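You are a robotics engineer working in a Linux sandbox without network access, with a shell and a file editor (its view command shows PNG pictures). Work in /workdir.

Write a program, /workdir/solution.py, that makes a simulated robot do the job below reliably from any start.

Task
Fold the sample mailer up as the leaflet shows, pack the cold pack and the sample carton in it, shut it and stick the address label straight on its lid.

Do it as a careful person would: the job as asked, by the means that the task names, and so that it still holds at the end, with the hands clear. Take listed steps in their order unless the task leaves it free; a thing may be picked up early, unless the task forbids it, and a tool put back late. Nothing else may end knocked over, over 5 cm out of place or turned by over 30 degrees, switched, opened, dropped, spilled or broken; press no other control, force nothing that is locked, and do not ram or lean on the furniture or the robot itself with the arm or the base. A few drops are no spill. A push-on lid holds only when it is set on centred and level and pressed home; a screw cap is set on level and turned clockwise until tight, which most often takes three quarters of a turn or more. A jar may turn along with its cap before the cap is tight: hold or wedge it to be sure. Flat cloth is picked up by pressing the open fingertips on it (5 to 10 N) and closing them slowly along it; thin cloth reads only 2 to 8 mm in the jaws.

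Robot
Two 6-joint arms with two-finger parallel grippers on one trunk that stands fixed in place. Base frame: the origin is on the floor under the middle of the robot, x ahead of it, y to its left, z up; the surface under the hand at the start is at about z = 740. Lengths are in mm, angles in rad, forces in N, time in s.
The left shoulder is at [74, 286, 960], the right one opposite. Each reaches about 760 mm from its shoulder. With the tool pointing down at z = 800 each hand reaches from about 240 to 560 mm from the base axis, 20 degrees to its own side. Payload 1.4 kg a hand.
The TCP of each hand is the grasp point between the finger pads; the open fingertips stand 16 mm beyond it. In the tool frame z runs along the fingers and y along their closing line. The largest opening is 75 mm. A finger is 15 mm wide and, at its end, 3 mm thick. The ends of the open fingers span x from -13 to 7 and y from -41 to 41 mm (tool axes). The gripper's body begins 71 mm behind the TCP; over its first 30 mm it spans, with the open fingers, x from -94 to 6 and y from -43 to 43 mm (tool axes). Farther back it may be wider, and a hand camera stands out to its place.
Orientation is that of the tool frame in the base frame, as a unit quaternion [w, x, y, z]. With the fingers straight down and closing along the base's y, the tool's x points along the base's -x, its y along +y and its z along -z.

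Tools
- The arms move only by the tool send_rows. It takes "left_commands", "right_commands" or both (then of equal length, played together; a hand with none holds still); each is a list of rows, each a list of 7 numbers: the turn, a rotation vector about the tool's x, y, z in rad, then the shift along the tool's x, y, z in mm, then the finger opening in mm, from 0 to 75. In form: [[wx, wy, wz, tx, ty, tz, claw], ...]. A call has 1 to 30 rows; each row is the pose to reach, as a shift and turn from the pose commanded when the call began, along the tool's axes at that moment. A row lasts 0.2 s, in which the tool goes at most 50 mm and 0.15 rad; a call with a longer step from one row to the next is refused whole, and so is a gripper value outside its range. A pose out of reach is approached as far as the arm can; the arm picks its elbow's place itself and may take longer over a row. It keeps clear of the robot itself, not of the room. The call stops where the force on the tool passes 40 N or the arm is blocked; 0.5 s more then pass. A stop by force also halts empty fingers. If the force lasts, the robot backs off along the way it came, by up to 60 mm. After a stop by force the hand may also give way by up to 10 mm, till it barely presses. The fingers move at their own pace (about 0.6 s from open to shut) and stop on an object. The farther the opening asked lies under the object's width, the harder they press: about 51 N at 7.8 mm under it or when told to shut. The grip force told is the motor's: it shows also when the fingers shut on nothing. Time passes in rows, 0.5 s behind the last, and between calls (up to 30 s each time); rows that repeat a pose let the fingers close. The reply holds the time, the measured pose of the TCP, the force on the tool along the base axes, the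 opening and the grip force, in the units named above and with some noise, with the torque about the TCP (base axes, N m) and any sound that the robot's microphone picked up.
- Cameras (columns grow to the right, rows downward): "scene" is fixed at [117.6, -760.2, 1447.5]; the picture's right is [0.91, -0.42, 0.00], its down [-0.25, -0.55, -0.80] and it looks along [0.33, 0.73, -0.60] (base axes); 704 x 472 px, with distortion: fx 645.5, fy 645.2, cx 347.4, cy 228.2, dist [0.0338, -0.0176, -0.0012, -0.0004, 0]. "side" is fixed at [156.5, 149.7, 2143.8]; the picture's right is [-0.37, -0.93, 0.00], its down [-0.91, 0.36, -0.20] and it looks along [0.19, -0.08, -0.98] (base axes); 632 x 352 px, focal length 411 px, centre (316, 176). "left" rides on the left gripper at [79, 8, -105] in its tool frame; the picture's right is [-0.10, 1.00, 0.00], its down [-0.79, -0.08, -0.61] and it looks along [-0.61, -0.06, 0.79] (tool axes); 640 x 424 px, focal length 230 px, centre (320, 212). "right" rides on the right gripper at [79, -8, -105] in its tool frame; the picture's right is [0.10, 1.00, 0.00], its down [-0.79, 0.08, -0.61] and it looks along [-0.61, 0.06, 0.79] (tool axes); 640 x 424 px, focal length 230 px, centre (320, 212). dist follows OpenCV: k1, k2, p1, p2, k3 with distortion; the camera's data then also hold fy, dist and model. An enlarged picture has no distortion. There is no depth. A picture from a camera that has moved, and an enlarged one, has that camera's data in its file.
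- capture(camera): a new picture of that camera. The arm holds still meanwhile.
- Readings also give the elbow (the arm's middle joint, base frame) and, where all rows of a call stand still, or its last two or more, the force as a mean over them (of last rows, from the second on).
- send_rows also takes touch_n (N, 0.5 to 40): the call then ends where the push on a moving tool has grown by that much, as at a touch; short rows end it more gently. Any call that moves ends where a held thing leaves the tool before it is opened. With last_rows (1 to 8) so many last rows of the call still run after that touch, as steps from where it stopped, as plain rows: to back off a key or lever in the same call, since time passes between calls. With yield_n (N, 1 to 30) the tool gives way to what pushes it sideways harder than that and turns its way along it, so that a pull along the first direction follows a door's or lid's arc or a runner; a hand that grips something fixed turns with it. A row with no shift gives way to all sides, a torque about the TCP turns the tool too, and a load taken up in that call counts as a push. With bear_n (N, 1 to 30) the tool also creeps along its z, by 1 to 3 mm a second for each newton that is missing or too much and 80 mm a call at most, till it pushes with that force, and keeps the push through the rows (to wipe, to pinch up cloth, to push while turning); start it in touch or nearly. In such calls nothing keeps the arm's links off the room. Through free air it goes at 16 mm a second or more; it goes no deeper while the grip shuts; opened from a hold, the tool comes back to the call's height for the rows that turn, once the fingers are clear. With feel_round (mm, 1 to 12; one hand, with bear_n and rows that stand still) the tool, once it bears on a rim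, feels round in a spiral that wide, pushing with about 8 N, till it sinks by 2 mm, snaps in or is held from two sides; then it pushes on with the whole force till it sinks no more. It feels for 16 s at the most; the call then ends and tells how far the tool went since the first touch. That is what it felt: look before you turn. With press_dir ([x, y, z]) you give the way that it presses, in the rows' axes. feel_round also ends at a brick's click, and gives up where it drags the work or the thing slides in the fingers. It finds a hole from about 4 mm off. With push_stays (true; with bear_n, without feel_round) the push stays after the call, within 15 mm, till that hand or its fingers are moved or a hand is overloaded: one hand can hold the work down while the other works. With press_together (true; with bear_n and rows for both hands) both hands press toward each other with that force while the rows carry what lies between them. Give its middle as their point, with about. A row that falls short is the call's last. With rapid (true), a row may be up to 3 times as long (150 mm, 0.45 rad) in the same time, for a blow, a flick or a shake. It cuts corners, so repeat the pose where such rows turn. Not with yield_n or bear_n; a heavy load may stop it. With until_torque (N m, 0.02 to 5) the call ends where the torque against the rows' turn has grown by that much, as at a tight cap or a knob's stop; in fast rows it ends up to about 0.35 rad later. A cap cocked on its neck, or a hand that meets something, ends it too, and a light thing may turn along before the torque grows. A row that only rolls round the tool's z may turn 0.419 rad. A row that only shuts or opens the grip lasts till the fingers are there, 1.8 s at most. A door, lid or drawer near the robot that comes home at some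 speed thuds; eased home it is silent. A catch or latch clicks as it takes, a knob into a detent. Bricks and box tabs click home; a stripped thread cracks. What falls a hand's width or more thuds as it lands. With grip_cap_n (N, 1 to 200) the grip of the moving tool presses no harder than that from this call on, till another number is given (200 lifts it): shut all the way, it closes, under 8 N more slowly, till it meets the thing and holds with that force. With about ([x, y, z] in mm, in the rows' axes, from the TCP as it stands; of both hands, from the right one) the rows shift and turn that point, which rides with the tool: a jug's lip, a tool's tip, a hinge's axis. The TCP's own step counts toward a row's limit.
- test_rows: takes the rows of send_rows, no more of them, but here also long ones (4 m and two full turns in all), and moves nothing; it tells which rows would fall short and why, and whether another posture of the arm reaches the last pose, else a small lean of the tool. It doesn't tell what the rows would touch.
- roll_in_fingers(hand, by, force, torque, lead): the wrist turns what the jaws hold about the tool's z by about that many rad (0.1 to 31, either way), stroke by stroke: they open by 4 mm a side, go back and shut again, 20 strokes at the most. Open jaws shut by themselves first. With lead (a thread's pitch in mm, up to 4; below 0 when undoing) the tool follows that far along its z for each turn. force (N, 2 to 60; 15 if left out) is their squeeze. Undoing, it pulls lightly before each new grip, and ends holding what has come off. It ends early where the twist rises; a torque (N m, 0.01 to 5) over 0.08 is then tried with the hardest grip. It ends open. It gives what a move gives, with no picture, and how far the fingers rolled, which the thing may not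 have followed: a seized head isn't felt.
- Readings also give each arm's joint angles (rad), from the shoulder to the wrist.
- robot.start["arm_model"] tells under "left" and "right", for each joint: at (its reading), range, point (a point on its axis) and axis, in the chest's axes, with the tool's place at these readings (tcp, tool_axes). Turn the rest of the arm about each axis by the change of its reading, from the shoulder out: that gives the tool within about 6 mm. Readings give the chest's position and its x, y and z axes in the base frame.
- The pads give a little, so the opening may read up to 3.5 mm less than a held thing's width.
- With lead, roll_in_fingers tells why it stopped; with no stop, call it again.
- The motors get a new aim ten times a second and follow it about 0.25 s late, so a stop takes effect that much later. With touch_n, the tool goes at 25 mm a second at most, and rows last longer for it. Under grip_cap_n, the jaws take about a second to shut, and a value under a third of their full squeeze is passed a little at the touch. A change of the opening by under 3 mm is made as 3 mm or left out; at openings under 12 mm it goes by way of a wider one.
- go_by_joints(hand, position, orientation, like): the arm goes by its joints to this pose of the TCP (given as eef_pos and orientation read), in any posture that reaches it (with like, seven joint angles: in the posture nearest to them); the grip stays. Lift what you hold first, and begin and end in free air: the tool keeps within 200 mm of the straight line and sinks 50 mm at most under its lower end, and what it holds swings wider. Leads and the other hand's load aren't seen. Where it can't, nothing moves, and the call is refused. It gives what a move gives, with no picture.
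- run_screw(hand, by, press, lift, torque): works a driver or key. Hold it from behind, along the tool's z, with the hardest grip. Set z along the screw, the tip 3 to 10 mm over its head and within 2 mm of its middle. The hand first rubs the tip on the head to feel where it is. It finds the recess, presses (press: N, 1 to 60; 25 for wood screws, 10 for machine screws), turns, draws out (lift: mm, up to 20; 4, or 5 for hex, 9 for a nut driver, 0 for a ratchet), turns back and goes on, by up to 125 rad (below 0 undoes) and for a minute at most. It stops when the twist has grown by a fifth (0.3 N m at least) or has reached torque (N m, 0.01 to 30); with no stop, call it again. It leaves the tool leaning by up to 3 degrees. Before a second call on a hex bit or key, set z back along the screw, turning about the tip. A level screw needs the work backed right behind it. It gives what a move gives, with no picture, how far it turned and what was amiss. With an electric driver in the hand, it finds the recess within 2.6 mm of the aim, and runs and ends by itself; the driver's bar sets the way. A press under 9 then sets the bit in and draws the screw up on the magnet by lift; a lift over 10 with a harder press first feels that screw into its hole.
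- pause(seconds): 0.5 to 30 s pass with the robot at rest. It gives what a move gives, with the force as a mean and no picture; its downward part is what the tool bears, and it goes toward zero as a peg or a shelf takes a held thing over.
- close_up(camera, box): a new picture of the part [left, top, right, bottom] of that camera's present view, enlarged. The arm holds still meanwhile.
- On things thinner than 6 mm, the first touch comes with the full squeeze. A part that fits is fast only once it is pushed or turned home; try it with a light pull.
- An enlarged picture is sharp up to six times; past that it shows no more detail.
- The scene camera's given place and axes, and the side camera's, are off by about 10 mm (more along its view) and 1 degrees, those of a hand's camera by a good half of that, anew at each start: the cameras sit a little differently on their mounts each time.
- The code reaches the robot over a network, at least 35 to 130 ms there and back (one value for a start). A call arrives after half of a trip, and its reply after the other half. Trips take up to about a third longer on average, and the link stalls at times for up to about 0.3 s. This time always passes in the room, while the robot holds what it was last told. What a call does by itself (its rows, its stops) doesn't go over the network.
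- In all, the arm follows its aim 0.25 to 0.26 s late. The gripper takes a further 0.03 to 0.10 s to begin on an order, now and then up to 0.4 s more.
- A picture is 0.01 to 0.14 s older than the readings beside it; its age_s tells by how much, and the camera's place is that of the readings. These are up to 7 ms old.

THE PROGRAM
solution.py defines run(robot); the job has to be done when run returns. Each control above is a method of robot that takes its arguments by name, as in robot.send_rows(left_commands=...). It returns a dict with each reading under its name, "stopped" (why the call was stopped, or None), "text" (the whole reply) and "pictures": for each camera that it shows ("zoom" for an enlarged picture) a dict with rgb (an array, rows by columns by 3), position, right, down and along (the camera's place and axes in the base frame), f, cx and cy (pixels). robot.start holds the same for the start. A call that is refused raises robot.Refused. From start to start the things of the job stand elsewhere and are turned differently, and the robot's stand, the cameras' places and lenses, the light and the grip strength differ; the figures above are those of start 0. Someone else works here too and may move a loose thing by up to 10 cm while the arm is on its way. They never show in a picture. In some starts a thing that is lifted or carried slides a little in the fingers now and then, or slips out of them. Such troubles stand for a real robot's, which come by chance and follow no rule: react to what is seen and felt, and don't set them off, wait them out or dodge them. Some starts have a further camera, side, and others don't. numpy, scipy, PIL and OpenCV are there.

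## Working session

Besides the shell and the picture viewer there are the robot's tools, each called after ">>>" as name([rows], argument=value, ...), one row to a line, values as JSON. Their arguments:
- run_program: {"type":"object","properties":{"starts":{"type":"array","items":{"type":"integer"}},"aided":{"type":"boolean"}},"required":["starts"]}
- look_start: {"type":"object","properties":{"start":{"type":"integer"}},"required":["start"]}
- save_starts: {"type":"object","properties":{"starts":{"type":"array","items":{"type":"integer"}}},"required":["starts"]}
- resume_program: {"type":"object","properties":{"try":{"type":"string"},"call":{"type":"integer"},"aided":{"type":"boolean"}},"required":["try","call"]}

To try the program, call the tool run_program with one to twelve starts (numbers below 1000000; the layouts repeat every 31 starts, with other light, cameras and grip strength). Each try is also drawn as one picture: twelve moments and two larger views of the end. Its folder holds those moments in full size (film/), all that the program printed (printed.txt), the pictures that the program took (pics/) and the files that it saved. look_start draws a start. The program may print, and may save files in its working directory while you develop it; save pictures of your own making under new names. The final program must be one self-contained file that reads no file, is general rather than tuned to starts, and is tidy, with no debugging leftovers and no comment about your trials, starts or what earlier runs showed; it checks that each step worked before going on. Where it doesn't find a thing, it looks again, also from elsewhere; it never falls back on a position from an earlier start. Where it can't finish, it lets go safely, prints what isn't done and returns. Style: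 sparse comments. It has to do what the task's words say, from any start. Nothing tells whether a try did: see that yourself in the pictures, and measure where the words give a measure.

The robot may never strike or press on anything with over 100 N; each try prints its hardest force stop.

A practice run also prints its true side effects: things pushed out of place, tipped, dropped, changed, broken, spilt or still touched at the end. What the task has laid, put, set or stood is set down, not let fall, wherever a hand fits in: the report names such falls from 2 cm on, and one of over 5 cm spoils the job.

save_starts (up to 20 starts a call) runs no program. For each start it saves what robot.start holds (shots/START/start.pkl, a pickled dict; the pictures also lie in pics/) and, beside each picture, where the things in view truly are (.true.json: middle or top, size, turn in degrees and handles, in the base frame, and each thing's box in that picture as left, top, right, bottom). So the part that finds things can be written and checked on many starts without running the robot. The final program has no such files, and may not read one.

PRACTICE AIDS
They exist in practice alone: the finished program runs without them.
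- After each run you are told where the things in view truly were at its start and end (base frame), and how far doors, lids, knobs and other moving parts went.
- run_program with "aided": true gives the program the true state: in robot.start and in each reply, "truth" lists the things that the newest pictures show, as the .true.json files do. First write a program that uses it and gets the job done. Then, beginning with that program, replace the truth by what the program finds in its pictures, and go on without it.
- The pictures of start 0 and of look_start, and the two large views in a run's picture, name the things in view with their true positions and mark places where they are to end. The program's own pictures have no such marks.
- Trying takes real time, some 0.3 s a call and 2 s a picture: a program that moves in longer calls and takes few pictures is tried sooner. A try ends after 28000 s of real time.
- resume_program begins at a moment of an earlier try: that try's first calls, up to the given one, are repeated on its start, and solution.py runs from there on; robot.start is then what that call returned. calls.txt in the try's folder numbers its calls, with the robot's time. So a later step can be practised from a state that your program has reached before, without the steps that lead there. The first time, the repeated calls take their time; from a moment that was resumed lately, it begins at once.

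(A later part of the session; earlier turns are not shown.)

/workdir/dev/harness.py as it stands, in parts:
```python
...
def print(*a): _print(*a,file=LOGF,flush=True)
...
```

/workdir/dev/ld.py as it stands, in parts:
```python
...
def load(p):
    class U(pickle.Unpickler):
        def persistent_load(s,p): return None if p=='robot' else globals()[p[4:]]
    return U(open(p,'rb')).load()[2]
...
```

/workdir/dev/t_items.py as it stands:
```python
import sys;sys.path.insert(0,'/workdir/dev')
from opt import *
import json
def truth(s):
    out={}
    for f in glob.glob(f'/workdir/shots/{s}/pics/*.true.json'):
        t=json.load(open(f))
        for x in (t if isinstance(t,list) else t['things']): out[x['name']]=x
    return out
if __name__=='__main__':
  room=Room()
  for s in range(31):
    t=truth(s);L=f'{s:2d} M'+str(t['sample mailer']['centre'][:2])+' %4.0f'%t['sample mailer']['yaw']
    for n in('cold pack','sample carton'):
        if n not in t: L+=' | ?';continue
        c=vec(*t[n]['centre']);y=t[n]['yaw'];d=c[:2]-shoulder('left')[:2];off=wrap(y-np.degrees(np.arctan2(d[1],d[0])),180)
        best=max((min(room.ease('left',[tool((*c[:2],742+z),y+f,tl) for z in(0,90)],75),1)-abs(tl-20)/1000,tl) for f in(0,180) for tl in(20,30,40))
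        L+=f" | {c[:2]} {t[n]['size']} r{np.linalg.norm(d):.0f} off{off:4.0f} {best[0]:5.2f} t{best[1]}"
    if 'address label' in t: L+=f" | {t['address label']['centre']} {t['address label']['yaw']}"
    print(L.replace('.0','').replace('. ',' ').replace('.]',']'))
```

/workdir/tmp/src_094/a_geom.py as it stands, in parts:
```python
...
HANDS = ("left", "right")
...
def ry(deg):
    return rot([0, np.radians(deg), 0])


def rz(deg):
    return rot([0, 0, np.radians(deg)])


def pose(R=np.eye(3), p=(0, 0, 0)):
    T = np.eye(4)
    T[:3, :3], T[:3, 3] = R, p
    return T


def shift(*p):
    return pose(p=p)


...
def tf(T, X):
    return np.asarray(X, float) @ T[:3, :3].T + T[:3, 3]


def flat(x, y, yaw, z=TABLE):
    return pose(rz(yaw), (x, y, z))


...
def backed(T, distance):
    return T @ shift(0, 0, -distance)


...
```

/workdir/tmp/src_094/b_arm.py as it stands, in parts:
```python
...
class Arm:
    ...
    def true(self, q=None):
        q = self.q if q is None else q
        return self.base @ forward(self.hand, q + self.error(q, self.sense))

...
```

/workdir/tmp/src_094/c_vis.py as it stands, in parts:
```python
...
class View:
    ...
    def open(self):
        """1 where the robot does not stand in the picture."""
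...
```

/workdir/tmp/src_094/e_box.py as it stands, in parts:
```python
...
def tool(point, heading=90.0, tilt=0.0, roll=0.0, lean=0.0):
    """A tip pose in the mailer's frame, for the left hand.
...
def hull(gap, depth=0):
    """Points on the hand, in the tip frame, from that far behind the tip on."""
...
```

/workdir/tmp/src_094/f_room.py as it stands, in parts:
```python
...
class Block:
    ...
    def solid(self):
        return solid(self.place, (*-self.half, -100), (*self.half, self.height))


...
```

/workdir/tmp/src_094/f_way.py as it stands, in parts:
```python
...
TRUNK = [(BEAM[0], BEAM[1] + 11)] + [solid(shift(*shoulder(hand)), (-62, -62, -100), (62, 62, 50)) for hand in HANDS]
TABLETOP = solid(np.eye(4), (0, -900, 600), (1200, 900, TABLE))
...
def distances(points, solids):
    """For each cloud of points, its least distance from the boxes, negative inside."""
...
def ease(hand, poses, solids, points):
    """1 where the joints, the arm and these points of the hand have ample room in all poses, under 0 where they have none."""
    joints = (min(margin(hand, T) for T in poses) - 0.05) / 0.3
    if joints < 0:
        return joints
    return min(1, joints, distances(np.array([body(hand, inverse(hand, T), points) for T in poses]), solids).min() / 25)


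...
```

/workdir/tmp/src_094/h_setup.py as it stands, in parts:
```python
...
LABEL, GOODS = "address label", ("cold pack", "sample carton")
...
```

```bash
cd /workdir && grep -n 'THINGS' src/c_vis.py | head -3; grep -n -A3 '^THINGS' src/*.py; python - <<'E'
import json
for t in json.load(open('/workdir/shots/5/pics/000_scene.true.json')) if 0 else []: pass
E
ls shots/5 shots/5/pics; python - <<'E'
import sys;sys.path.insert(0,'/workdir/dev')
from t_items import *
for s in (5,20,9):
    t=truth(s);print({k:t[k] for k in t if 'label' in k})
E
cat > tmp/t3.py <<'E'
import sys;sys.path.insert(0,'/workdir/dev')
from t_items import *
import pickle
def grip(h,heading,roll,x): return tool((x,-9,0),heading,90,roll)
for s in range(31):
    t=truth(s)[LABEL];T=flat(*t['centre'][:2],t['yaw'],816);feeder=solid(T,(-60,2,-76),(60,120,-1));out=[]
    for slope in (0,10):
      o=[]
      for h in HANDS:
        for roll in (90,-90):
            row=''
            for heading in range(0,181,10):
                e=-9
                for x in ((0,) if 50<=heading<=130 else (-34*np.sign(np.cos(np.radians(heading))),0)):
                    G=T@shift(x,-9,0)@pose(rz(heading)@ry(slope)@rz(-heading))@grip(h,heading,roll,0)@np.eye(4);G[:3,3]=tf(T,(x,-9,0))
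                    e1=ease(h,[backed(G,d) for d in(0,35)],TRUNK+[TABLETOP],hull(30,48));e2=distances(tf(G,hull(30)),[feeder])/4
                    e=max(e,min(e1,e2))
                row+='.' if e<0.1 else str(min(9,int(e*10)))
            o.append(row)
      out.append(' '.join(o))
    print('%2d %3.0f %4.0f %4.0f'%(s,*t['centre'][:2],t['yaw']),' | '.join(out))
E
python tmp/t3.py
```

```text
211:THINGS = {"cold pack": ("blue", 100, 54, 9), "sample carton": ("white", 96, 52, 9.5), "address label": ("white", 90, 44, 76)}
215:    _, length, width, height = THINGS[name]
227:    colour, _, _, height = THINGS[name]
src/c_vis.py:211:THINGS = {"cold pack": ("blue", 100, 54, 9), "sample carton": ("white", 96, 52, 9.5), "address label": ("white", 90, 44, 76)}
src/c_vis.py-212-
src/c_vis.py-213-
src/c_vis.py-214-def corners_of(name):
shots/5:
pics
start.pkl

shots/5/pics:
000_left.json
000_left.png
000_left.true.json
000_right.json
000_right.png
000_right.true.json
000_scene.json
000_scene.png
000_scene.true.json
000_side.json
000_side.png
000_side.true.json
{'address label': {'name': 'address label', 'centre': [537.0, -177.0, 816.0], 'size': [90.0, 44.0, 0.0], 'yaw': -89.0, 'tilt': 0, 'foot_top_z': [815.0, 816.0]}}
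{'address label': {'name': 'address label', 'centre': [302.0, -342.0, 816.0], 'size': [90.0, 44.0, 0.0], 'yaw': -54.0, 'tilt': 0, 'foot_top_z': [815.0, 816.0]}, 'label feeder': {'name': 'label feeder', 'centre': [352.0, -306.0, 777.0], 'size': [120.0, 118.0, 75.0], 'yaw': -54.0, 'tilt': 0, 'foot_top_z': [740.0, 815.0], 'box': [0, 173, 13, 221]}}
{'address label': {'name': 'address label', 'centre': [582.0, -142.0, 816.0], 'size': [90.0, 44.0, 0.0], 'yaw': -130.0, 'tilt': 0, 'foot_top_z': [815.0, 816.0], 'box': [113, 302, 160, 324]}}
 0 537 -322  -70 ....2.............. 663................ ................... ................... | ...26.............. 885................ ...24......2....... ..........7952.....
 1 543 -312 -119 ................... ................... ................... ................... | ........1.......... ....211............ .....23793......3.. ...............2...
 2 457 -328  -52 ................... 3.................. ................... ................... | ...2............... 5.................. ................... .........632.......
 3 432 -361 -118 ......452.......... ..3895............. ................... ................... | ....13687.......... ..69974............ .....335........... ...............2...
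 4 655 -391  -56 ................... ................... ..........4........ 1......1595........ | ................... ................... ...2644585......... 37644589997........
 5 537 -177  -89 ....2334796........ 964335894.......... .....2............. ................... | ...2699984......... 599999997.......... ....25981.....2.... ......2......362...
 6 641 -278  -96 ................... ................... ....265........11.. ....3........22.... | ................... ................... ....59997411265.... .....17421259962...
 7 425 -259  -57 ................... ................... ................... ................... | ................... ................... ................... ..........2332.....
 8 413 -388  -55 ................... ................... ................... ................... | ................... ................... ................... ........232........
 9 582 -142 -130 ......8964446994... ...4986444698...... .........151....... ................... | .....2999999972.... ....2799999991..... .........49994....3 ..........16.......
10 486 -392 -127 ................... ................... ................... ................... | ................... ................... .....2375.......... ...............2...
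11 531 -207  -60 ....2693........... 56895.............. ................... ................... | ...2684............ 99999.............. ...26.............. ...1......4963.....
12 513 -202 -122 ....2674334664..... .18964335754....... ................... ................... | ....699999984...... ...599999998....... .......3487........ ...................
13 547 -182 -103 ....264457993...... 5986445795......... ................... ................... | ...269999961....... .379999998......... .....34894......3.. ........1.....22...
14 482 -318  -96 ....2675........... 799991............. ................... ................... | ...269972.......... 799994............. ...2372............ .............562...
15 417 -281  -84 ....2.............. 542................ ................... ................... | ...25.............. 992................ ...23.............. .............432...
16 485 -301  -54 ....1.............. 73................. ................... ................... | ...23.............. 95................. ................... .........6633......
17 546 -391  -74 ................... ................... ................... ................... | ................... ................... ...22.............. ..3......49843.....
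18 495 -149 -103 ....1.....1........ 54......1..1....... ................... ................... | ...26866852........ .38976731135....... ......348.......... ...............2...
19 387 -309 -122 ....2655........... 399752............. ................... ................... | ...26995........... .27991............. ......332.......... ...................
20 302 -342  -54 ................... ................... ................... ................... | ................... ................... ................... ...................
21 447 -219 -126 ....263............ .2952.............. ................... ................... | ...2699986......... ...69994........... ........341........ ...................
22 528 -309 -102 ....2.21........... ..589.............. ................... ................... | ....42441.......... .38992............. ....3594......1.... .............262...
23 414 -316  -91 ....21............. 987................ ................... ................... | ...262............. 999................ ...23.............. ..............32...
24 475 -290 -114 ....269994......... .6999993........... ................... ................... | ...26999993........ .37999972.......... .....3364.......... ...............2...
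25 428 -335  -73 ................... 93................. ................... ................... | ...21.............. 97................. ...2............... ...........323.....
26 448 -380  -95 ....2.............. .4652.............. ................... ................... | ...26.............. 26874.............. ...26.............. ............1432...
27 557 -226 -106 ....2699998........ .59999993.......... ......2............ ................... | ...269999972....... .37999995.......... .....34993.....12.. .......2......42...
28 406 -326  -90 ....2.............. 994................ ................... ................... | ...26.............. 996................ ...23.............. .............332...
29 561 -289 -113 ........1.......... ....41............. ......2............ ................... | .......331......... ...2632............ .....35993.....11.. .......2......42...
30 487 -287 -110 ....269995......... .8999994........... ................... ................... | ...26999995........ .58999982.......... .....3482.......... ..............12...
```

```bash
cd /workdir && wc -l src/*.py && cat src/l_label.py && cat src/m_run.py
```

```text
   218 src/a_geom.py
   211 src/b_arm.py
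   269 src/c_vis.py
   109 src/d_cal.py
    72 src/e_box.py
   162 src/e_fit.py
   140 src/f_room.py
    88 src/f_way.py
   292 src/g_bench.py
   261 src/h_setup.py
   364 src/i_fold.py
   133 src/j_pack.py
   127 src/k_shut.py
   131 src/l_label.py
    41 src/m_run.py
  2618 total


# ---------------------------------------------------------------- the label

LABEL_PLACE = shift(15, 0, 65.5)


def label_grip(hand, heading):
    """The hand's pose in the frame of the label that it holds by the near edge."""
    return for_hand(hand, tool((0, -9, 0), heading, 90, 90))


def peeling(hand, heading, slope, pivot=-6):
    """The hand's pose for taking the label, in the frame of the label on its feeder, tilted about a line across it."""
    return about((0, pivot, 0), rx(-slope)) @ shift(0, 3, 0) @ label_grip(hand, heading)


def tilted_label(slope, height=0):
    """The label's pose in the mailer's frame, with its far edge over its place on the lid."""
    return raised(LABEL_PLACE, height) @ about((0, 22, 0), rx(-slope))


def plan_label(b, M, hands=HANDS):
    """How easily the label goes from its feeder to the lid at M; the hand, its heading, and its slopes at both ends."""
    solids, options = TRUNK + [TABLETOP] + mailer_solids(M, b.angles), []
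    for hand in hands:
        for heading in range(30, 111, 10):
            taking = best((ease(hand, [backed(b.things[LABEL] @ peeling(hand, heading, slope), d) for d in (0, 45)], solids, hull(40, 48))
                           - abs(slope - 20) / 120, slope) for slope in range(15, 46, 5))
            laying = best((ease(hand, [M @ tilted_label(slope, z) @ label_grip(hand, heading) for z in (30, -6)], solids, hull(12, 48))
                           - abs(slope - 31) / 200, slope) for slope in (28, 31, 34))
            options.append((min(taking[0], laying[0]) + taking[0] / 10 - abs(heading - 80) / 500, hand, heading, taking[1], laying[1]))
    return best(options)


def pushed_on(b, hand, length):
    """Where the shut mailer gets when the hand pushes its own end of the front wall on by this length."""
    return b.M @ shift(0, length, 0) @ about((-62 * SIDE[hand], -60, 0), rz(-0.35 * length * SIDE[hand]))


def turn_mailer(b):
    """Turns the shut mailer toward the hand that is to lay the label, if that makes it easier."""
    options = [(min(0.7, plan_label(b, b.M)[0] + 0.05), None, 0)]
    for hand in HANDS:
        for length in (25, 45, 65):
            M = pushed_on(b, hand, length)
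            if distances(mailer_points(M, b.angles), b.room.solids()) > 25:
                options.append((min(0.75, plan_label(b, M, [hand])[0]) - length / 600, hand, length))
    _, hand, length = best(options)
    if hand:
        start = tool((-62, -82, 35), 0, 35)
        b.approach(hand, 0, raised(start, 55), to(start, 10))
        b.do(hand, [to(shift(0, 18 + length, 0) @ start, 5, (0, 1, 0), hold=1), to(start, 12), to(raised(start, 55), 20)])
        b.M = pushed_on(b, hand, length)
        b.look(HANDS)


def peel_label(b, hand, heading, slope):
    """Lifts the label's free edge with the lower finger until it slopes as the hand does, then takes it off its feeder."""
    T, under, grip = b.things[LABEL], peeling(hand, heading, slope), raised(peeling(hand, heading, slope, 22), 2)
    b.travel(other(hand), park(other(hand)))
    b.travel(hand, backed(T @ under, 45), 40)
    b.rig.follow(hand, [to(T @ under, 8, hold=1)], free=True)
    b.rig.settle(hand, 1.5)
    b.rig.follow(hand, [to(claw=28, hold=1), to(T @ between(under, grip, 0.6), 2), to(T @ grip, 2, claw=20, hold=1), to(claw=13, hold=2)])
    b.rig.follow(hand, [to(claw=0, hold=7)], grip_cap_n=7)
    b.rig.follow(hand, [to(T @ shift(0, -back, up) @ grip, step) for back, up, step in ((1, 8, 3), (6, 25, 5), (14, 40, 8))])


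def label_seen(b, hand, expected):
    """The label's pose in the frame of the one expected, as this hand's camera sees it, else None."""
    for headings in ((15, 30, 0, 45), (-30, -15, -45)):
        b.lookout(hand, headings)
        seen = sight_near(b, hand, LABEL, expected)
        if seen is not None:
            return flat(*(inv(expected) @ seen)[:2, 3], wrap(yaw_of(inv(expected) @ seen), 180), 0)
    return None


def press_label(b, hand, y, claw):
    """Sets the fingertips down on the label, to the left and right of its middle."""
    poses = [tool(tf(LABEL_PLACE, (0, y, 0.5)) * (SIDE[hand], 1, 1), 0, 0, roll, lean) for roll in (90, -90) for lean in (0, -10, -20, -30)]
    solids = b.solids(hand)
    T = best((ease(hand, [b.place(hand, raised(T, z)) for z in (0, 40)], solids, hull(claw, 40)) - k / 200, T) for k, T in enumerate(poses))[1]
    b.travel(hand, b.place(hand, raised(T, 30)), claw)
    b.do(hand, [to(raised(T, 8), 8, hold=1)], free=True)
    b.rig.settle(hand, 2)
    b.do(hand, [to(T, 2), to(force=-4 * UP, hold=1), to(force=-8 * UP, hold=2)])


@insisting("the label did not come onto the lid")
def lay_label(b):
    find(b, LABEL)
    _, hand, heading, taking, laying = plan_label(b, b.M)
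    peel_label(b, hand, heading, taking)
    grip = label_grip(hand, heading)
    for _ in range(3):
        if b.carry(hand, b.M @ tilted_label(laying, 30) @ grip, tf(inv(grip), corners_of(LABEL))) and b.lies_still():
            break
        b.rig.follow(hand, [to(raised(b.rig.arms[hand].goal, 30), 12)], free=True)
        b.look([other(hand)])
    b.rig.follow(hand, [to(b.M @ tilted_label(laying, 12) @ grip, 8, hold=1)], free=True)
    off = label_seen(b, other(hand), b.rig.tip(hand) @ inv(grip))
    if off is None:
        b.rig.follow(hand, [to(b.M @ tilted_label(laying, 50) @ grip, 12, claw=40)], grip_cap_n=200)
        return False
    touching = b.M @ tilted_label(laying) @ inv(off) @ grip
    b.rig.follow(hand, [to(raised(touching, 7), 3, hold=1)])
    b.rig.settle(hand, 1.5)
    b.rig.follow(hand, [to(touching, 2), to(force=-UP, hold=1)])
    opened, away = shift(*6 * b.M[:3, :3] @ tilted_label(laying)[:3, 2]) @ touching, -b.M[:3, 1]
    lowered = shift(*4 * away - 10 * UP) @ opened
    b.rig.follow(hand, [to(opened, 3, claw=12, hold=3), to(lowered, 2, -UP, hold=2)], grip_cap_n=200)
    press_label(b, other(hand), 13, 44)
    b.rig.follow(hand, [to(shift(*30 * away) @ lowered, 2, hold=1), to(shift(*36 * away + 40 * UP) @ lowered, 8)])
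    b.lift_off(other(hand))
    b.travel(hand, park(hand))
    for y, claw in ((0, 0), (-12, 64), (12, 64)):
        press_label(b, other(hand), y, claw)
        b.lift_off(other(hand))
    return True


def stick_label(b):
    for _ in range(2):
        turn_mailer(b)
    lay_label(b)
    b.look(HANDS, "lid")
    off = label_seen(b, "left", b.M @ LABEL_PLACE)
    if off is None or abs(yaw_of(off)) > 6:
        raise Trouble("the label does not lie straight on the lid")


# ---------------------------------------------------------------- the job

STEPS = [
    ("finding the things", survey_room),
    ("choosing where to work", choose_sites),
    ("laying the blank out", place_blank),
    ("raising the front and back walls", raise_walls),
    ("folding the ears in", fold_ears),
    ("rolling the side walls in", roll_sides),
    ("packing", pack_goods),
    ("folding the lid's flaps", fold_flaps),
    ("shutting the lid", shut_lid),
    ("sticking the label on", stick_label),
]


def withdraw(b):
    """Lets go of what the hands hold and takes them clear."""
    if b.rig.arms["left"].claw == 0 and b.gap("left") > 40:
        put_down(b)
    for hand in HANDS:
        if b.rig.arms[hand].force.any() or b.pinches(hand):
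            b.let_go(hand, 40, 60)
    for hand in HANDS:
        b.travel(hand, park(hand), 75)


def run(robot):
    b, todo = Bench(robot), list(STEPS)
    try:
        while todo:
            todo[0][1](b)
            todo.pop(0)
    except (Trouble, robot.Refused) as trouble:
        print(f"Stopped: {trouble}. Not done: {'; '.join(name for name, _ in todo)}.")
    try:
        withdraw(b)
    except (Trouble, robot.Refused) as trouble:
        print(f"The hands are not parked: {trouble}.")
```

```bash
cd /workdir && cat src/a_geom.py src/b_arm.py src/e_box.py
```

```text
"""Folds the sample mailer, packs it, shuts it and sticks the address label on its lid."""
import contextlib
import functools
import re

import cv2
import numpy as np
from scipy.sparse.csgraph import dijkstra
from scipy.spatial.transform import Rotation

HANDS = ("left", "right")
SIDE = {"left": 1, "right": -1}
TABLE = 740.0
CARD = 2.7
UP = np.array([0.0, 0.0, 1.0])


class Trouble(Exception):
    """A step that could not be done."""


class Miss(Trouble):
    """A try that went wrong and has left the hand free for another."""


# ---------------------------------------------------------------- geometry

def vec(*v):
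    return np.array(v, float)


def unit(v):
    return np.asarray(v, float) / np.linalg.norm(v)


def rot(v):
    return cv2.Rodrigues(np.asarray(v, float))[0]


def rotvec(R):
    return Rotation.from_matrix(R).as_rotvec()


def rx(deg):
    return rot([np.radians(deg), 0, 0])


def ry(deg):
    return rot([0, np.radians(deg), 0])


def rz(deg):
    return rot([0, 0, np.radians(deg)])


def pose(R=np.eye(3), p=(0, 0, 0)):
    T = np.eye(4)
    T[:3, :3], T[:3, 3] = R, p
    return T


def shift(*p):
    return pose(p=p)


def twist(v):
    return pose(rot(v[:3]), v[3:6])


def inv(T):
    return pose(T[:3, :3].T, -T[:3, :3].T @ T[:3, 3])


def tf(T, X):
    return np.asarray(X, float) @ T[:3, :3].T + T[:3, 3]


def flat(x, y, yaw, z=TABLE):
    return pose(rz(yaw), (x, y, z))


def about(point, R):
    return shift(*point) @ pose(R) @ shift(*-vec(*point))


def raised(T, height):
    return shift(0, 0, height) @ T


def backed(T, distance):
    return T @ shift(0, 0, -distance)


def yaw_of(T):
    return np.degrees(np.arctan2(T[1, 0], T[0, 0]))


def wrap(deg, period=360):
    return (deg + period / 2) % period - period / 2


def between(A, B, s):
    return pose(A[:3, :3] @ rot(s * rotvec(A[:3, :3].T @ B[:3, :3])), A[:3, 3] + s * (B[:3, 3] - A[:3, 3]))


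def apart(A, B):
    return np.linalg.norm(B[:3, 3] - A[:3, 3]), np.linalg.norm(rotvec(A[:3, :3].T @ B[:3, :3]))


def best(options):
    """The option with the highest score, which comes first in it."""
    return max(options, key=lambda option: option[0])


def line(A, B, step, turn=0.11):
    d, a = apart(A, B)
    n = max(1, int(np.ceil(max(d / step, a / turn))))
    return [between(A, B, (i + 1) / n) for i in range(n)]


# ---------------------------------------------------------------- arm kinematics
# Poses are those of the tip frame: tool axes, origin between the ends of the fingers.

LOW = vec(-2.583, -1.536, 0.035, -1.536, 0.035, -2.059)
HIGH = vec(3.019, 2.059, 3.054, 1.536, 3.107, 2.059)
Q0 = vec(0, 0, np.pi / 2, np.pi / 2, np.pi / 2, 0)
JOINTS = np.array([[0, 0, 0], [20, 0, 0], [20, 0, 264], [265, 0, 324], [265, 0, 250], [265, 0, 214.7]], float)
MASSES = ((1, 1.47, (20, 0, 132)), (2, 0.98, (140, 0, 318)), (3, 0.47, (295, 0, 272)),
          (4, 0.40, (265, 0, 245)), (5, 0.65, (265, 0, 170)))
DOWN = np.diag([-1.0, 1.0, -1.0])
TIP = shift(0, 0, 16)
STIFFNESS = vec(80, 80, 80, 10, 10, 10)


def shoulder(hand):
    return vec(60, 300 * SIDE[hand], 960)


def links(hand, q):
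    """The links' displacements from the reference posture, and the joints' points and axes."""
    s = SIDE[hand]
    axes = np.array([[0, 0, -s], [0, 1, 0], [0, 1, 0], [0, 1, 0], [s, 0, 0], [0, 0, s]], float)
    T, frames, points, dirs = pose(p=shoulder(hand)), [], [], []
    for P, axis, angle in zip(JOINTS, axes, q - Q0):
        points.append(tf(T, P))
        dirs.append(T[:3, :3] @ axis)
        R = rot(axis * angle)
        T = T @ pose(R, P - R @ P)
        frames.append(T)
    return frames, np.array(points), np.array(dirs)


def forward(hand, q):
    return links(hand, q)[0][-1] @ pose(DOWN, (221, 0, 67.7))


def inverse(hand, T):
    s, R = SIDE[hand], T[:3, :3]
    W = T[:3, 3] - 44 * R[:, 0] - 182.3 * R[:, 2] - shoulder(hand)
    azimuth = np.arctan2(W[1], W[0])
    L = rot([0, 0, -azimuth]) @ R @ DOWN
    pitch, lean, roll = np.arctan2(L[0, 2], L[2, 2]), -np.arcsin(np.clip(L[1, 2], -1, 1)), np.arctan2(L[1, 0], L[1, 1])
    r, z = np.hypot(W[0], W[1]) - 20 + 74 * np.sin(pitch), W[2] + 74 * np.cos(pitch)
    upper, lower = 264, np.hypot(245, 60)
    cosine = (r * r + z * z - upper ** 2 - lower ** 2) / (2 * upper * lower)
    if abs(cosine) > 1:
        return None
    bend = np.arccos(cosine)
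    q2 = np.arctan2(r, z) - np.arctan2(lower * np.sin(bend), upper + lower * np.cos(bend))
    q3 = bend - np.arctan2(245, 60)
    return vec(-s * azimuth, q2, q3, pitch - q2 - q3, s * lean, s * roll) + Q0


def margin(hand, T):
    """How far, in rad, the joints stay from their ends at this pose; 100 mm of spare reach count as one."""
    q = inverse(hand, T)
    return -1.0 if q is None else min((q - LOW).min(), (HIGH - q).min(), 5.13 - 5.16 * np.cos((q[2] - 0.24) / 2))


def posture(hand, T):
    """The joint angles for a pose. Where the arm is a little too short for it, the hand leans about its tip."""
    axis = unit(np.cross(T[:3, :3] @ (44, 0, 256), T[:3, 3] - shoulder(hand)))
    for lean in np.arange(0, 0.3, 0.005):
        q = inverse(hand, pose(rot(lean * axis) @ T[:3, :3], T[:3, 3]))
        if q is not None and q[2] > 0.48:
            return q
    raise Trouble(f"the {hand} hand does not reach {T[:3, 3].round()}")


def swing(hand, A, B):
    """The poses from A to B with all joints turning evenly."""
    a, b = posture(hand, A), posture(hand, B)
    n = int(max(abs(b - a).max() / 0.11, apart(A, B)[0] / 40)) + 1
    return [forward(hand, a + (b - a) * (i + 1) / n) for i in range(n)]


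def gravity(hand, q):
    frames, points, dirs = links(hand, q)
    torque = np.zeros(6)
    for k, mass, centre in MASSES:
        arm = tf(frames[k], centre) - points[:k + 1]
        torque[:k + 1] += 9.81e-3 * mass * (arm[:, 0] * dirs[:k + 1, 1] - arm[:, 1] * dirs[:k + 1, 0])
    return torque


def jacobian(hand, q):
    """Metres of tip travel per rad, one row a joint."""
    frames, points, dirs = links(hand, q)
    return np.cross(dirs, tf(frames[-1], (221, 0, 67.7)) - points) / 1000


def camera_mount(hand):
    s = SIDE[hand]
    z = unit([-0.6103, -0.0593 * s, 0.79])
    x = vec(-0.0973 * s, 0.9953, 0)
    x = unit(x - z * (x @ z))
    return pose(np.stack([x, np.cross(z, x), z], 1) @ rx(0.08), (79.1, 7.6 * s, -121.1))


# ---------------------------------------------------------------- motion

FLEX = np.radians([0, 0.05, 0.1, 0.38, 0.6, 0])
LASH = np.radians([0.175, 0.11, 0.03, 0.095, 0.125, 0.12])


class Arm:
    """One arm: its calibration, and commands that lead the joints by their friction."""

    def __init__(self, hand):
        self.hand = hand
        self.offsets = np.zeros(6)
        self.base = np.eye(4)
        self.mount = camera_mount(hand)
        self.friction, self.trim = np.ones(6), np.zeros(6)
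        self.bias = vec(0, -4, 2, 0, 0, 0) / 1000
        self.sense = np.zeros(6)
        self.claw, self.astray = 75.0, False
        self.q = self.aim = self.command = self.goal = None
        self.force = np.zeros(3)
        self.gap = 75.0

    def band(self, q):
        return self.friction * vec(7, 3 + 2.2 * abs(gravity(self.hand, q)[1]), 13, 15, 14.5, 15.5) / 1000 + self.trim

    def error(self, q, sense):
        return self.offsets + FLEX * gravity(self.hand, q) - LASH * sense

    def true(self, q=None):
        q = self.q if q is None else q
        return self.base @ forward(self.hand, q + self.error(q, self.sense))

    def solids(self):
        """Boxes round the fingers, the gripper, its camera and the links."""
        q, half = self.q + self.error(self.q, self.sense), self.gap / 2
        T, frames = self.true(), [self.base @ F for F in links(self.hand, q)[0]]
        fingers = [solid(T, (back, s * (half - 1), -far), (8, s * (half + thick), -near)) for s in (-1, 1)
                   for back, thick, near, far in ((-14, 8, -1, 18), (-28, 14, 18, 42), (-62, 22, 42, 87))]
        return fingers + [
            solid(T, (-94, -52, -125), (6, 52, -80)), solid(T, (-80, -36, -230), (-8, 36, -125)),
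            solid(T, (6, -22, -138), (96, 22, -108)), solid(frames[3], (230, -38, 220), (325, 38, 360)),
            solid(frames[2], (-20, -38, 240), (290, 38, 360)), solid(frames[1], (-25, -45, -40), (65, 45, 290))]

    def solve(self, T):
        q = posture(self.hand, inv(self.base) @ T)
        return q - self.error(q, 0)

    def lead(self, T, force):
        """The joint command that brings the tip to T and makes it push with the force."""
        q = self.solve(T)
        step = q + LASH * self.sense - self.aim
        self.sense = np.where(step * self.sense < -0.0015, -self.sense, np.where(self.sense == 0, np.sign(step), self.sense))
        q = q + LASH * self.sense
        self.aim = np.where((q - self.aim) * self.sense > 0, q, self.aim)
        self.goal, self.force = T, force
        push = jacobian(self.hand, q) @ force / STIFFNESS
        return np.clip(q + self.band(q) * self.sense + self.bias + push, LOW + 0.005, HIGH - 0.005)

    def learn(self, travel):
        """Refines the friction of the joints that have just run freely."""
        lag = self.command - self.q
        wrong = lag - self.band(self.q) * self.sense - self.bias
        ran = (travel * self.sense > 0.02) & (abs(wrong) < 0.02)
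        self.friction += np.where(ran, 0.15 * wrong * self.sense * self.friction / self.band(self.q), 0)
        self.bias += np.where(ran, 0.15 * wrong, 0)


class Rig:
    """Both arms and the cameras."""

    def __init__(self, robot):
        self.robot = robot
        self.arms = {hand: Arm(hand) for hand in HANDS}
        self.mounts = {name: np.eye(4) for name in robot.start["pictures"] if name not in HANDS}
        self.gains = {name: grey_gains(picture["rgb"]) for name, picture in robot.start["pictures"].items()}
        self.heard = ""
        self.take(robot.start)
        for hand, arm in self.arms.items():
            arm.aim = arm.command = arm.q
            arm.goal = arm.true()
        self.lenses = {name: View(picture, name, self) for name, picture in robot.start["pictures"].items()}

    def take(self, reply):
        self.reply = reply
        self.heard += "".join(row for row in reply["text"].splitlines() if row.startswith("heard"))
        for hand, arm in self.arms.items():
            arm.q = np.delete(reply[hand + "_joint angles"], 2)
            arm.gap = reply[hand + "_finger_gap"]

    def tip(self, hand):
        return self.arms[hand].true()

    def shortfall(self, hand):
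        """The force that would still be needed to bring the tip to its goal."""
        arm = self.arms[hand]
        J = jacobian(hand, arm.q)
        give = 1000 * J.T @ (J / STIFFNESS[:, None])
        return np.linalg.solve(give + 1.5 * np.eye(3), (arm.goal - arm.true())[:3, 3])

    def jump(self, hand, T):
        """Goes by the joints; this also tells the commanded pose anew."""
        arm = self.arms[hand]
        q = arm.solve(T)
        tcp = forward(hand, q) @ inv(TIP)
        self.take(self.robot.go_by_joints(
            hand=hand, position=tcp[:3, 3].tolist(), like=np.insert(q, 2, 0).tolist(),
            orientation=np.roll(Rotation.from_matrix(tcp[:3, :3]).as_quat(), 1).tolist()))
        arm.command, arm.aim, arm.goal, arm.force = q, arm.q, T, np.zeros(3)
        arm.sense, arm.astray = np.sign(q - arm.q), False

    def send(self, commands, **options):
        """Plays joint commands, each with an opening, as rows of both hands together."""
        count = max(len(c) for c in commands.values())
        last = {hand: (self.arms[hand].command, self.arms[hand].claw) for hand in commands}
        steps = []
        for i in range(count):
            now = {hand: c[min(i, len(c) - 1)] for hand, c in commands.items()}
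            spans = [apart(forward(h, last[h][0]) @ inv(TIP), forward(h, now[h][0]) @ inv(TIP)) for h in now]
            n = int(max(max(d / 46, a / 0.138) for d, a in spans)) + 1
            for k in range(1, n + 1):
                steps.append({h: (last[h][0] + (now[h][0] - last[h][0]) * k / n, now[h][1]) for h in now})
            last = now
        for i in range(0, len(steps), 30):
            chunk, rows = steps[i:i + 30], {}
            for hand in commands:
                origin = TIP @ inv(forward(hand, self.arms[hand].command))
                moves = [(origin @ forward(hand, s[hand][0]) @ inv(TIP), s[hand][1]) for s in chunk]
                rows[hand + "_commands"] = [[*rotvec(D[:3, :3]).tolist(), *D[:3, 3].tolist(), float(c)] for D, c in moves]
            self.take(self.robot.send_rows(**rows, **options))
            for hand in commands:
                self.arms[hand].command, self.arms[hand].claw = chunk[-1][hand]
            if self.reply["stopped"]:
                return self.recover(steps[i:])
            short = [self.arms[hand] for hand in commands if f"{hand} hand out of reach" in self.reply["text"]]
            for arm in short:
                arm.command, arm.aim, arm.goal, arm.astray = arm.q + arm.band(arm.q) * arm.sense + arm.bias, arm.q, arm.true(), True
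            if short:
                return False
        return True

    def recover(self, steps):
        """After a stop both arms are told where they are. The steps go on if only a thing has left the fingers."""
        slip = re.search(r"row (\d+).*left the tool", self.reply["stopped"])
        rest = steps[min(int(slip[1]), len(steps) - 1):] if slip else [{}]
        commands = {hand: [step.get(hand, (arm.command, arm.claw)) for step in rest] for hand, arm in self.arms.items()}
        for hand, arm in self.arms.items():
            arm.command, arm.astray = arm.q, True
            if not slip and hand in steps[0]:
                arm.aim, arm.goal = arm.q, arm.true()
        return bool(slip) and self.send(commands)

    def follow(self, hand, legs, free=False, brace=None, **options):
        """Moves the hand through legs made by to(); the hand named as brace pushes back."""
        arm, rows, pushes = self.arms[hand], [], []
        arm.aim, claw = arm.q if free else arm.aim, arm.claw
        for T, step, force, opening, hold in legs:
            T = arm.goal if T is None else T
            claw, begin = claw if opening is None else opening, arm.force
            poses = line(arm.goal, T, step, min(0.11, 0.02 + 0.006 * step)) if step else swing(hand, arm.goal, T)
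            poses = poses if len(poses) > 1 or np.linalg.norm(force - begin) < 4 else poses * 2
            for i, P in enumerate(poses):
                rows.append((arm.lead(P, begin + (force - begin) * (i + 1) / len(poses)), claw))
                pushes.append(arm.force)
            rows += rows[-1:] * hold
            pushes += pushes[-1:] * hold
        commands = {hand: rows}
        if brace:
            holder = self.arms[brace]
            commands[brace] = [(holder.lead(holder.goal, vec(*(-0.55 * push[:2]), holder.force[2])), holder.claw) for push in pushes]
        done = self.send(commands, **options)
        if done and free:
            arm.learn(rows[-1][0] - rows[max(0, len(rows) - 4)][0])
        return done

    def settle(self, hand, within=1.0):
        """Takes out what is left of the error in free air, with each joint's friction as it shows right here."""
        arm = self.arms[hand]
        for _ in range(3):
            if np.linalg.norm(arm.true()[:3, 3] - arm.goal[:3, 3]) < within:
                break
            band = arm.band(arm.q) - arm.trim
            arm.trim = np.clip((arm.command - arm.q - arm.bias) * arm.sense - band, -0.45 * band, 0.6 * band)
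            arm.aim = arm.q
            self.send({hand: [(arm.lead(arm.goal, arm.force), arm.claw)] * 2})

    def wait(self, seconds):
        self.take(self.robot.pause(seconds=seconds))

    def look(self, camera):
        return View(self.robot.capture(camera=camera)["pictures"][camera], camera, self)

    def zoom(self, camera, points):
        """An enlarged picture that takes in the points, or None where the camera does not face them."""
        lens = self.lenses[camera]
        place = self.tip(camera) @ self.arms[camera].mount if camera in HANDS else self.mounts[camera] @ lens.told
        X = tf(inv(place), points)
        uv, size = lens.pixels(X), vec(*lens.size)
        if np.mean((X[:, 2] > 20) & lens.inside(uv)) < 0.2:
            return None
        low, high = np.clip(uv.min(0), 0, size), np.clip(uv.max(0), 0, size)
        half = size * np.clip(((high - low) / size).max(), 0.2, 1) / 2
        middle = np.clip((low + high) / 2, half, size - half)
        box = np.r_[middle - half, middle + half].round().astype(int).tolist()
        return View(self.robot.close_up(camera=camera, box=box)["pictures"]["zoom"], camera, self)


def to(T=None, step=30, force=(0, 0, 0), claw=None, hold=0):
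    """A leg of a path: its end, mm a row (0: by the joints), the push at its end, the opening, rows of rest."""
    return T, step, vec(*force), claw, hold



# ---------------------------------------------------------------- the mailer

def mirrored(points, s):
    return np.array([(s * x, y) for x, y in points], float)


def whole(half):
    return np.array(half + [(-x, y) for x, y in half[::-1]], float)


EAR = [(85, 62), (136, 62), (140.4, 65.8), (140.4, 103.5), (115.1, 117.4), (85, 119.4)]
WING = [(76.7, 123.5), (86, 125.3), (94, 128.7), (104, 135.7), (114.2, 146.2), (123.8, 159.3), (131.8, 172.4),
        (131.8, 210.2), (76.7, 230)]
INNER = [(158.1, -56), (220.1, -52.8), (220.1, 52.8), (158.1, 56)]

# Each panel: its parent, a point of its crease, the way from the crease into it, its outline. All as they lie flat.
PANELS = {
    "floor": (None, (0, 0), (1, 0), rectangle(-88.2, 88.2, -59, 59)),
    "front": ("floor", (0, -59), (0, -1), whole([(86.3, -59), (86.3, -121.3)] + HALF[4:0:-1])),
    "back": ("floor", (0, 59), (0, 1), rectangle(-86.3, 86.3, 59, 122.2)),
    "lid": ("back", (0, 122.2), (0, 1), rectangle(-78, 78, 122.2, 236.8)),
    "tuck": ("lid", (0, 236.8), (0, 1), whole([(73, 236.8)] + HALF[-5:])),
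}
for hand_name, sign in (("left", -1), ("right", 1)):
    PANELS.update({
        hand_name + " front ear": ("front", (85 * sign, 0), (sign, 0), mirrored(EAR, sign) * (1, -1)),
        hand_name + " back ear": ("back", (85 * sign, 0), (sign, 0), mirrored(EAR, sign)),
        hand_name + " outer": ("floor", (88.2 * sign, 0), (sign, 0), mirrored(rectangle(88.2, 151.4, -60.3, 60.3), sign)),
        hand_name + " top": (hand_name + " outer", (151.4 * sign, 0), (sign, 0), mirrored(rectangle(151.4, 158.1, -56, 56), sign)),
        hand_name + " inner": (hand_name + " top", (158.1 * sign, 0), (sign, 0), mirrored(INNER, sign)),
        hand_name + " wing": ("lid", (76.7 * sign, 0), (sign, 0), mirrored(WING, sign)),
    })


def frame(panel, angles):
    """Where a panel's flat coordinates go, in the mailer's frame, with the creases at these angles."""
    parent, (x, y), (dx, dy), _ = PANELS[panel]
    if parent is None:
        return np.eye(4)
    R, P = rot(np.radians(angles.get(panel, 0)) * vec(dy, -dx, 0)), vec(x, y, CARD / 2)
    return frame(parent, angles) @ pose(R, P - R @ P)


def spot(panel, angles, x, y, z=CARD / 2):
    return tf(frame(panel, angles), (x, y, z))


def tool(point, heading=90.0, tilt=0.0, roll=0.0, lean=0.0):
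    """A tip pose in the mailer's frame, for the left hand.

    The fingers tilt so that they point toward heading, and lean to its left. With no roll the jaws close across that
    heading and the camera is underneath; roll turns the hand counterclockwise as seen from above.
    """
    return pose(rz(heading) @ ry(-tilt) @ rx(lean) @ rz(roll) @ DOWN, point)


def for_hand(hand, T):
    """The left hand's pose, or its mirror image for the right hand."""
    return T if hand == "left" else np.diag([-1.0, 1, 1, 1]) @ T @ np.diag([1.0, -1, 1, 1])


@functools.cache
def hull(gap, depth=0):
    """Points on the hand, in the tip frame, from that far behind the tip on."""
    points = [(x, s * (gap / 2 + thick), -d) for d in range(depth, 88, 8) for s in (-1, 1) for thick in (0, 3 + 0.2 * d)
              for x in np.linspace(7, -13 - 0.75 * max(0, d - 25), 2 + d // 25)]
    points += [(x, y, z) for x in np.linspace(-94, 6, 5) for y in np.linspace(-52, 52, 5) for z in (-87, -117)]
    points += [(35 * np.cos(a) - 44, 35 * np.sin(a), z) for a in np.arange(8) * np.pi / 4 for z in range(-130, -231, -25)]
    points += [(x, 0, -125) for x in (20, 40)] + [(79 + x, y, z - 121) for x in (-16, 16) for y in (-20, 20) for z in (-16, 12)]
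    return np.array(points, float)
```

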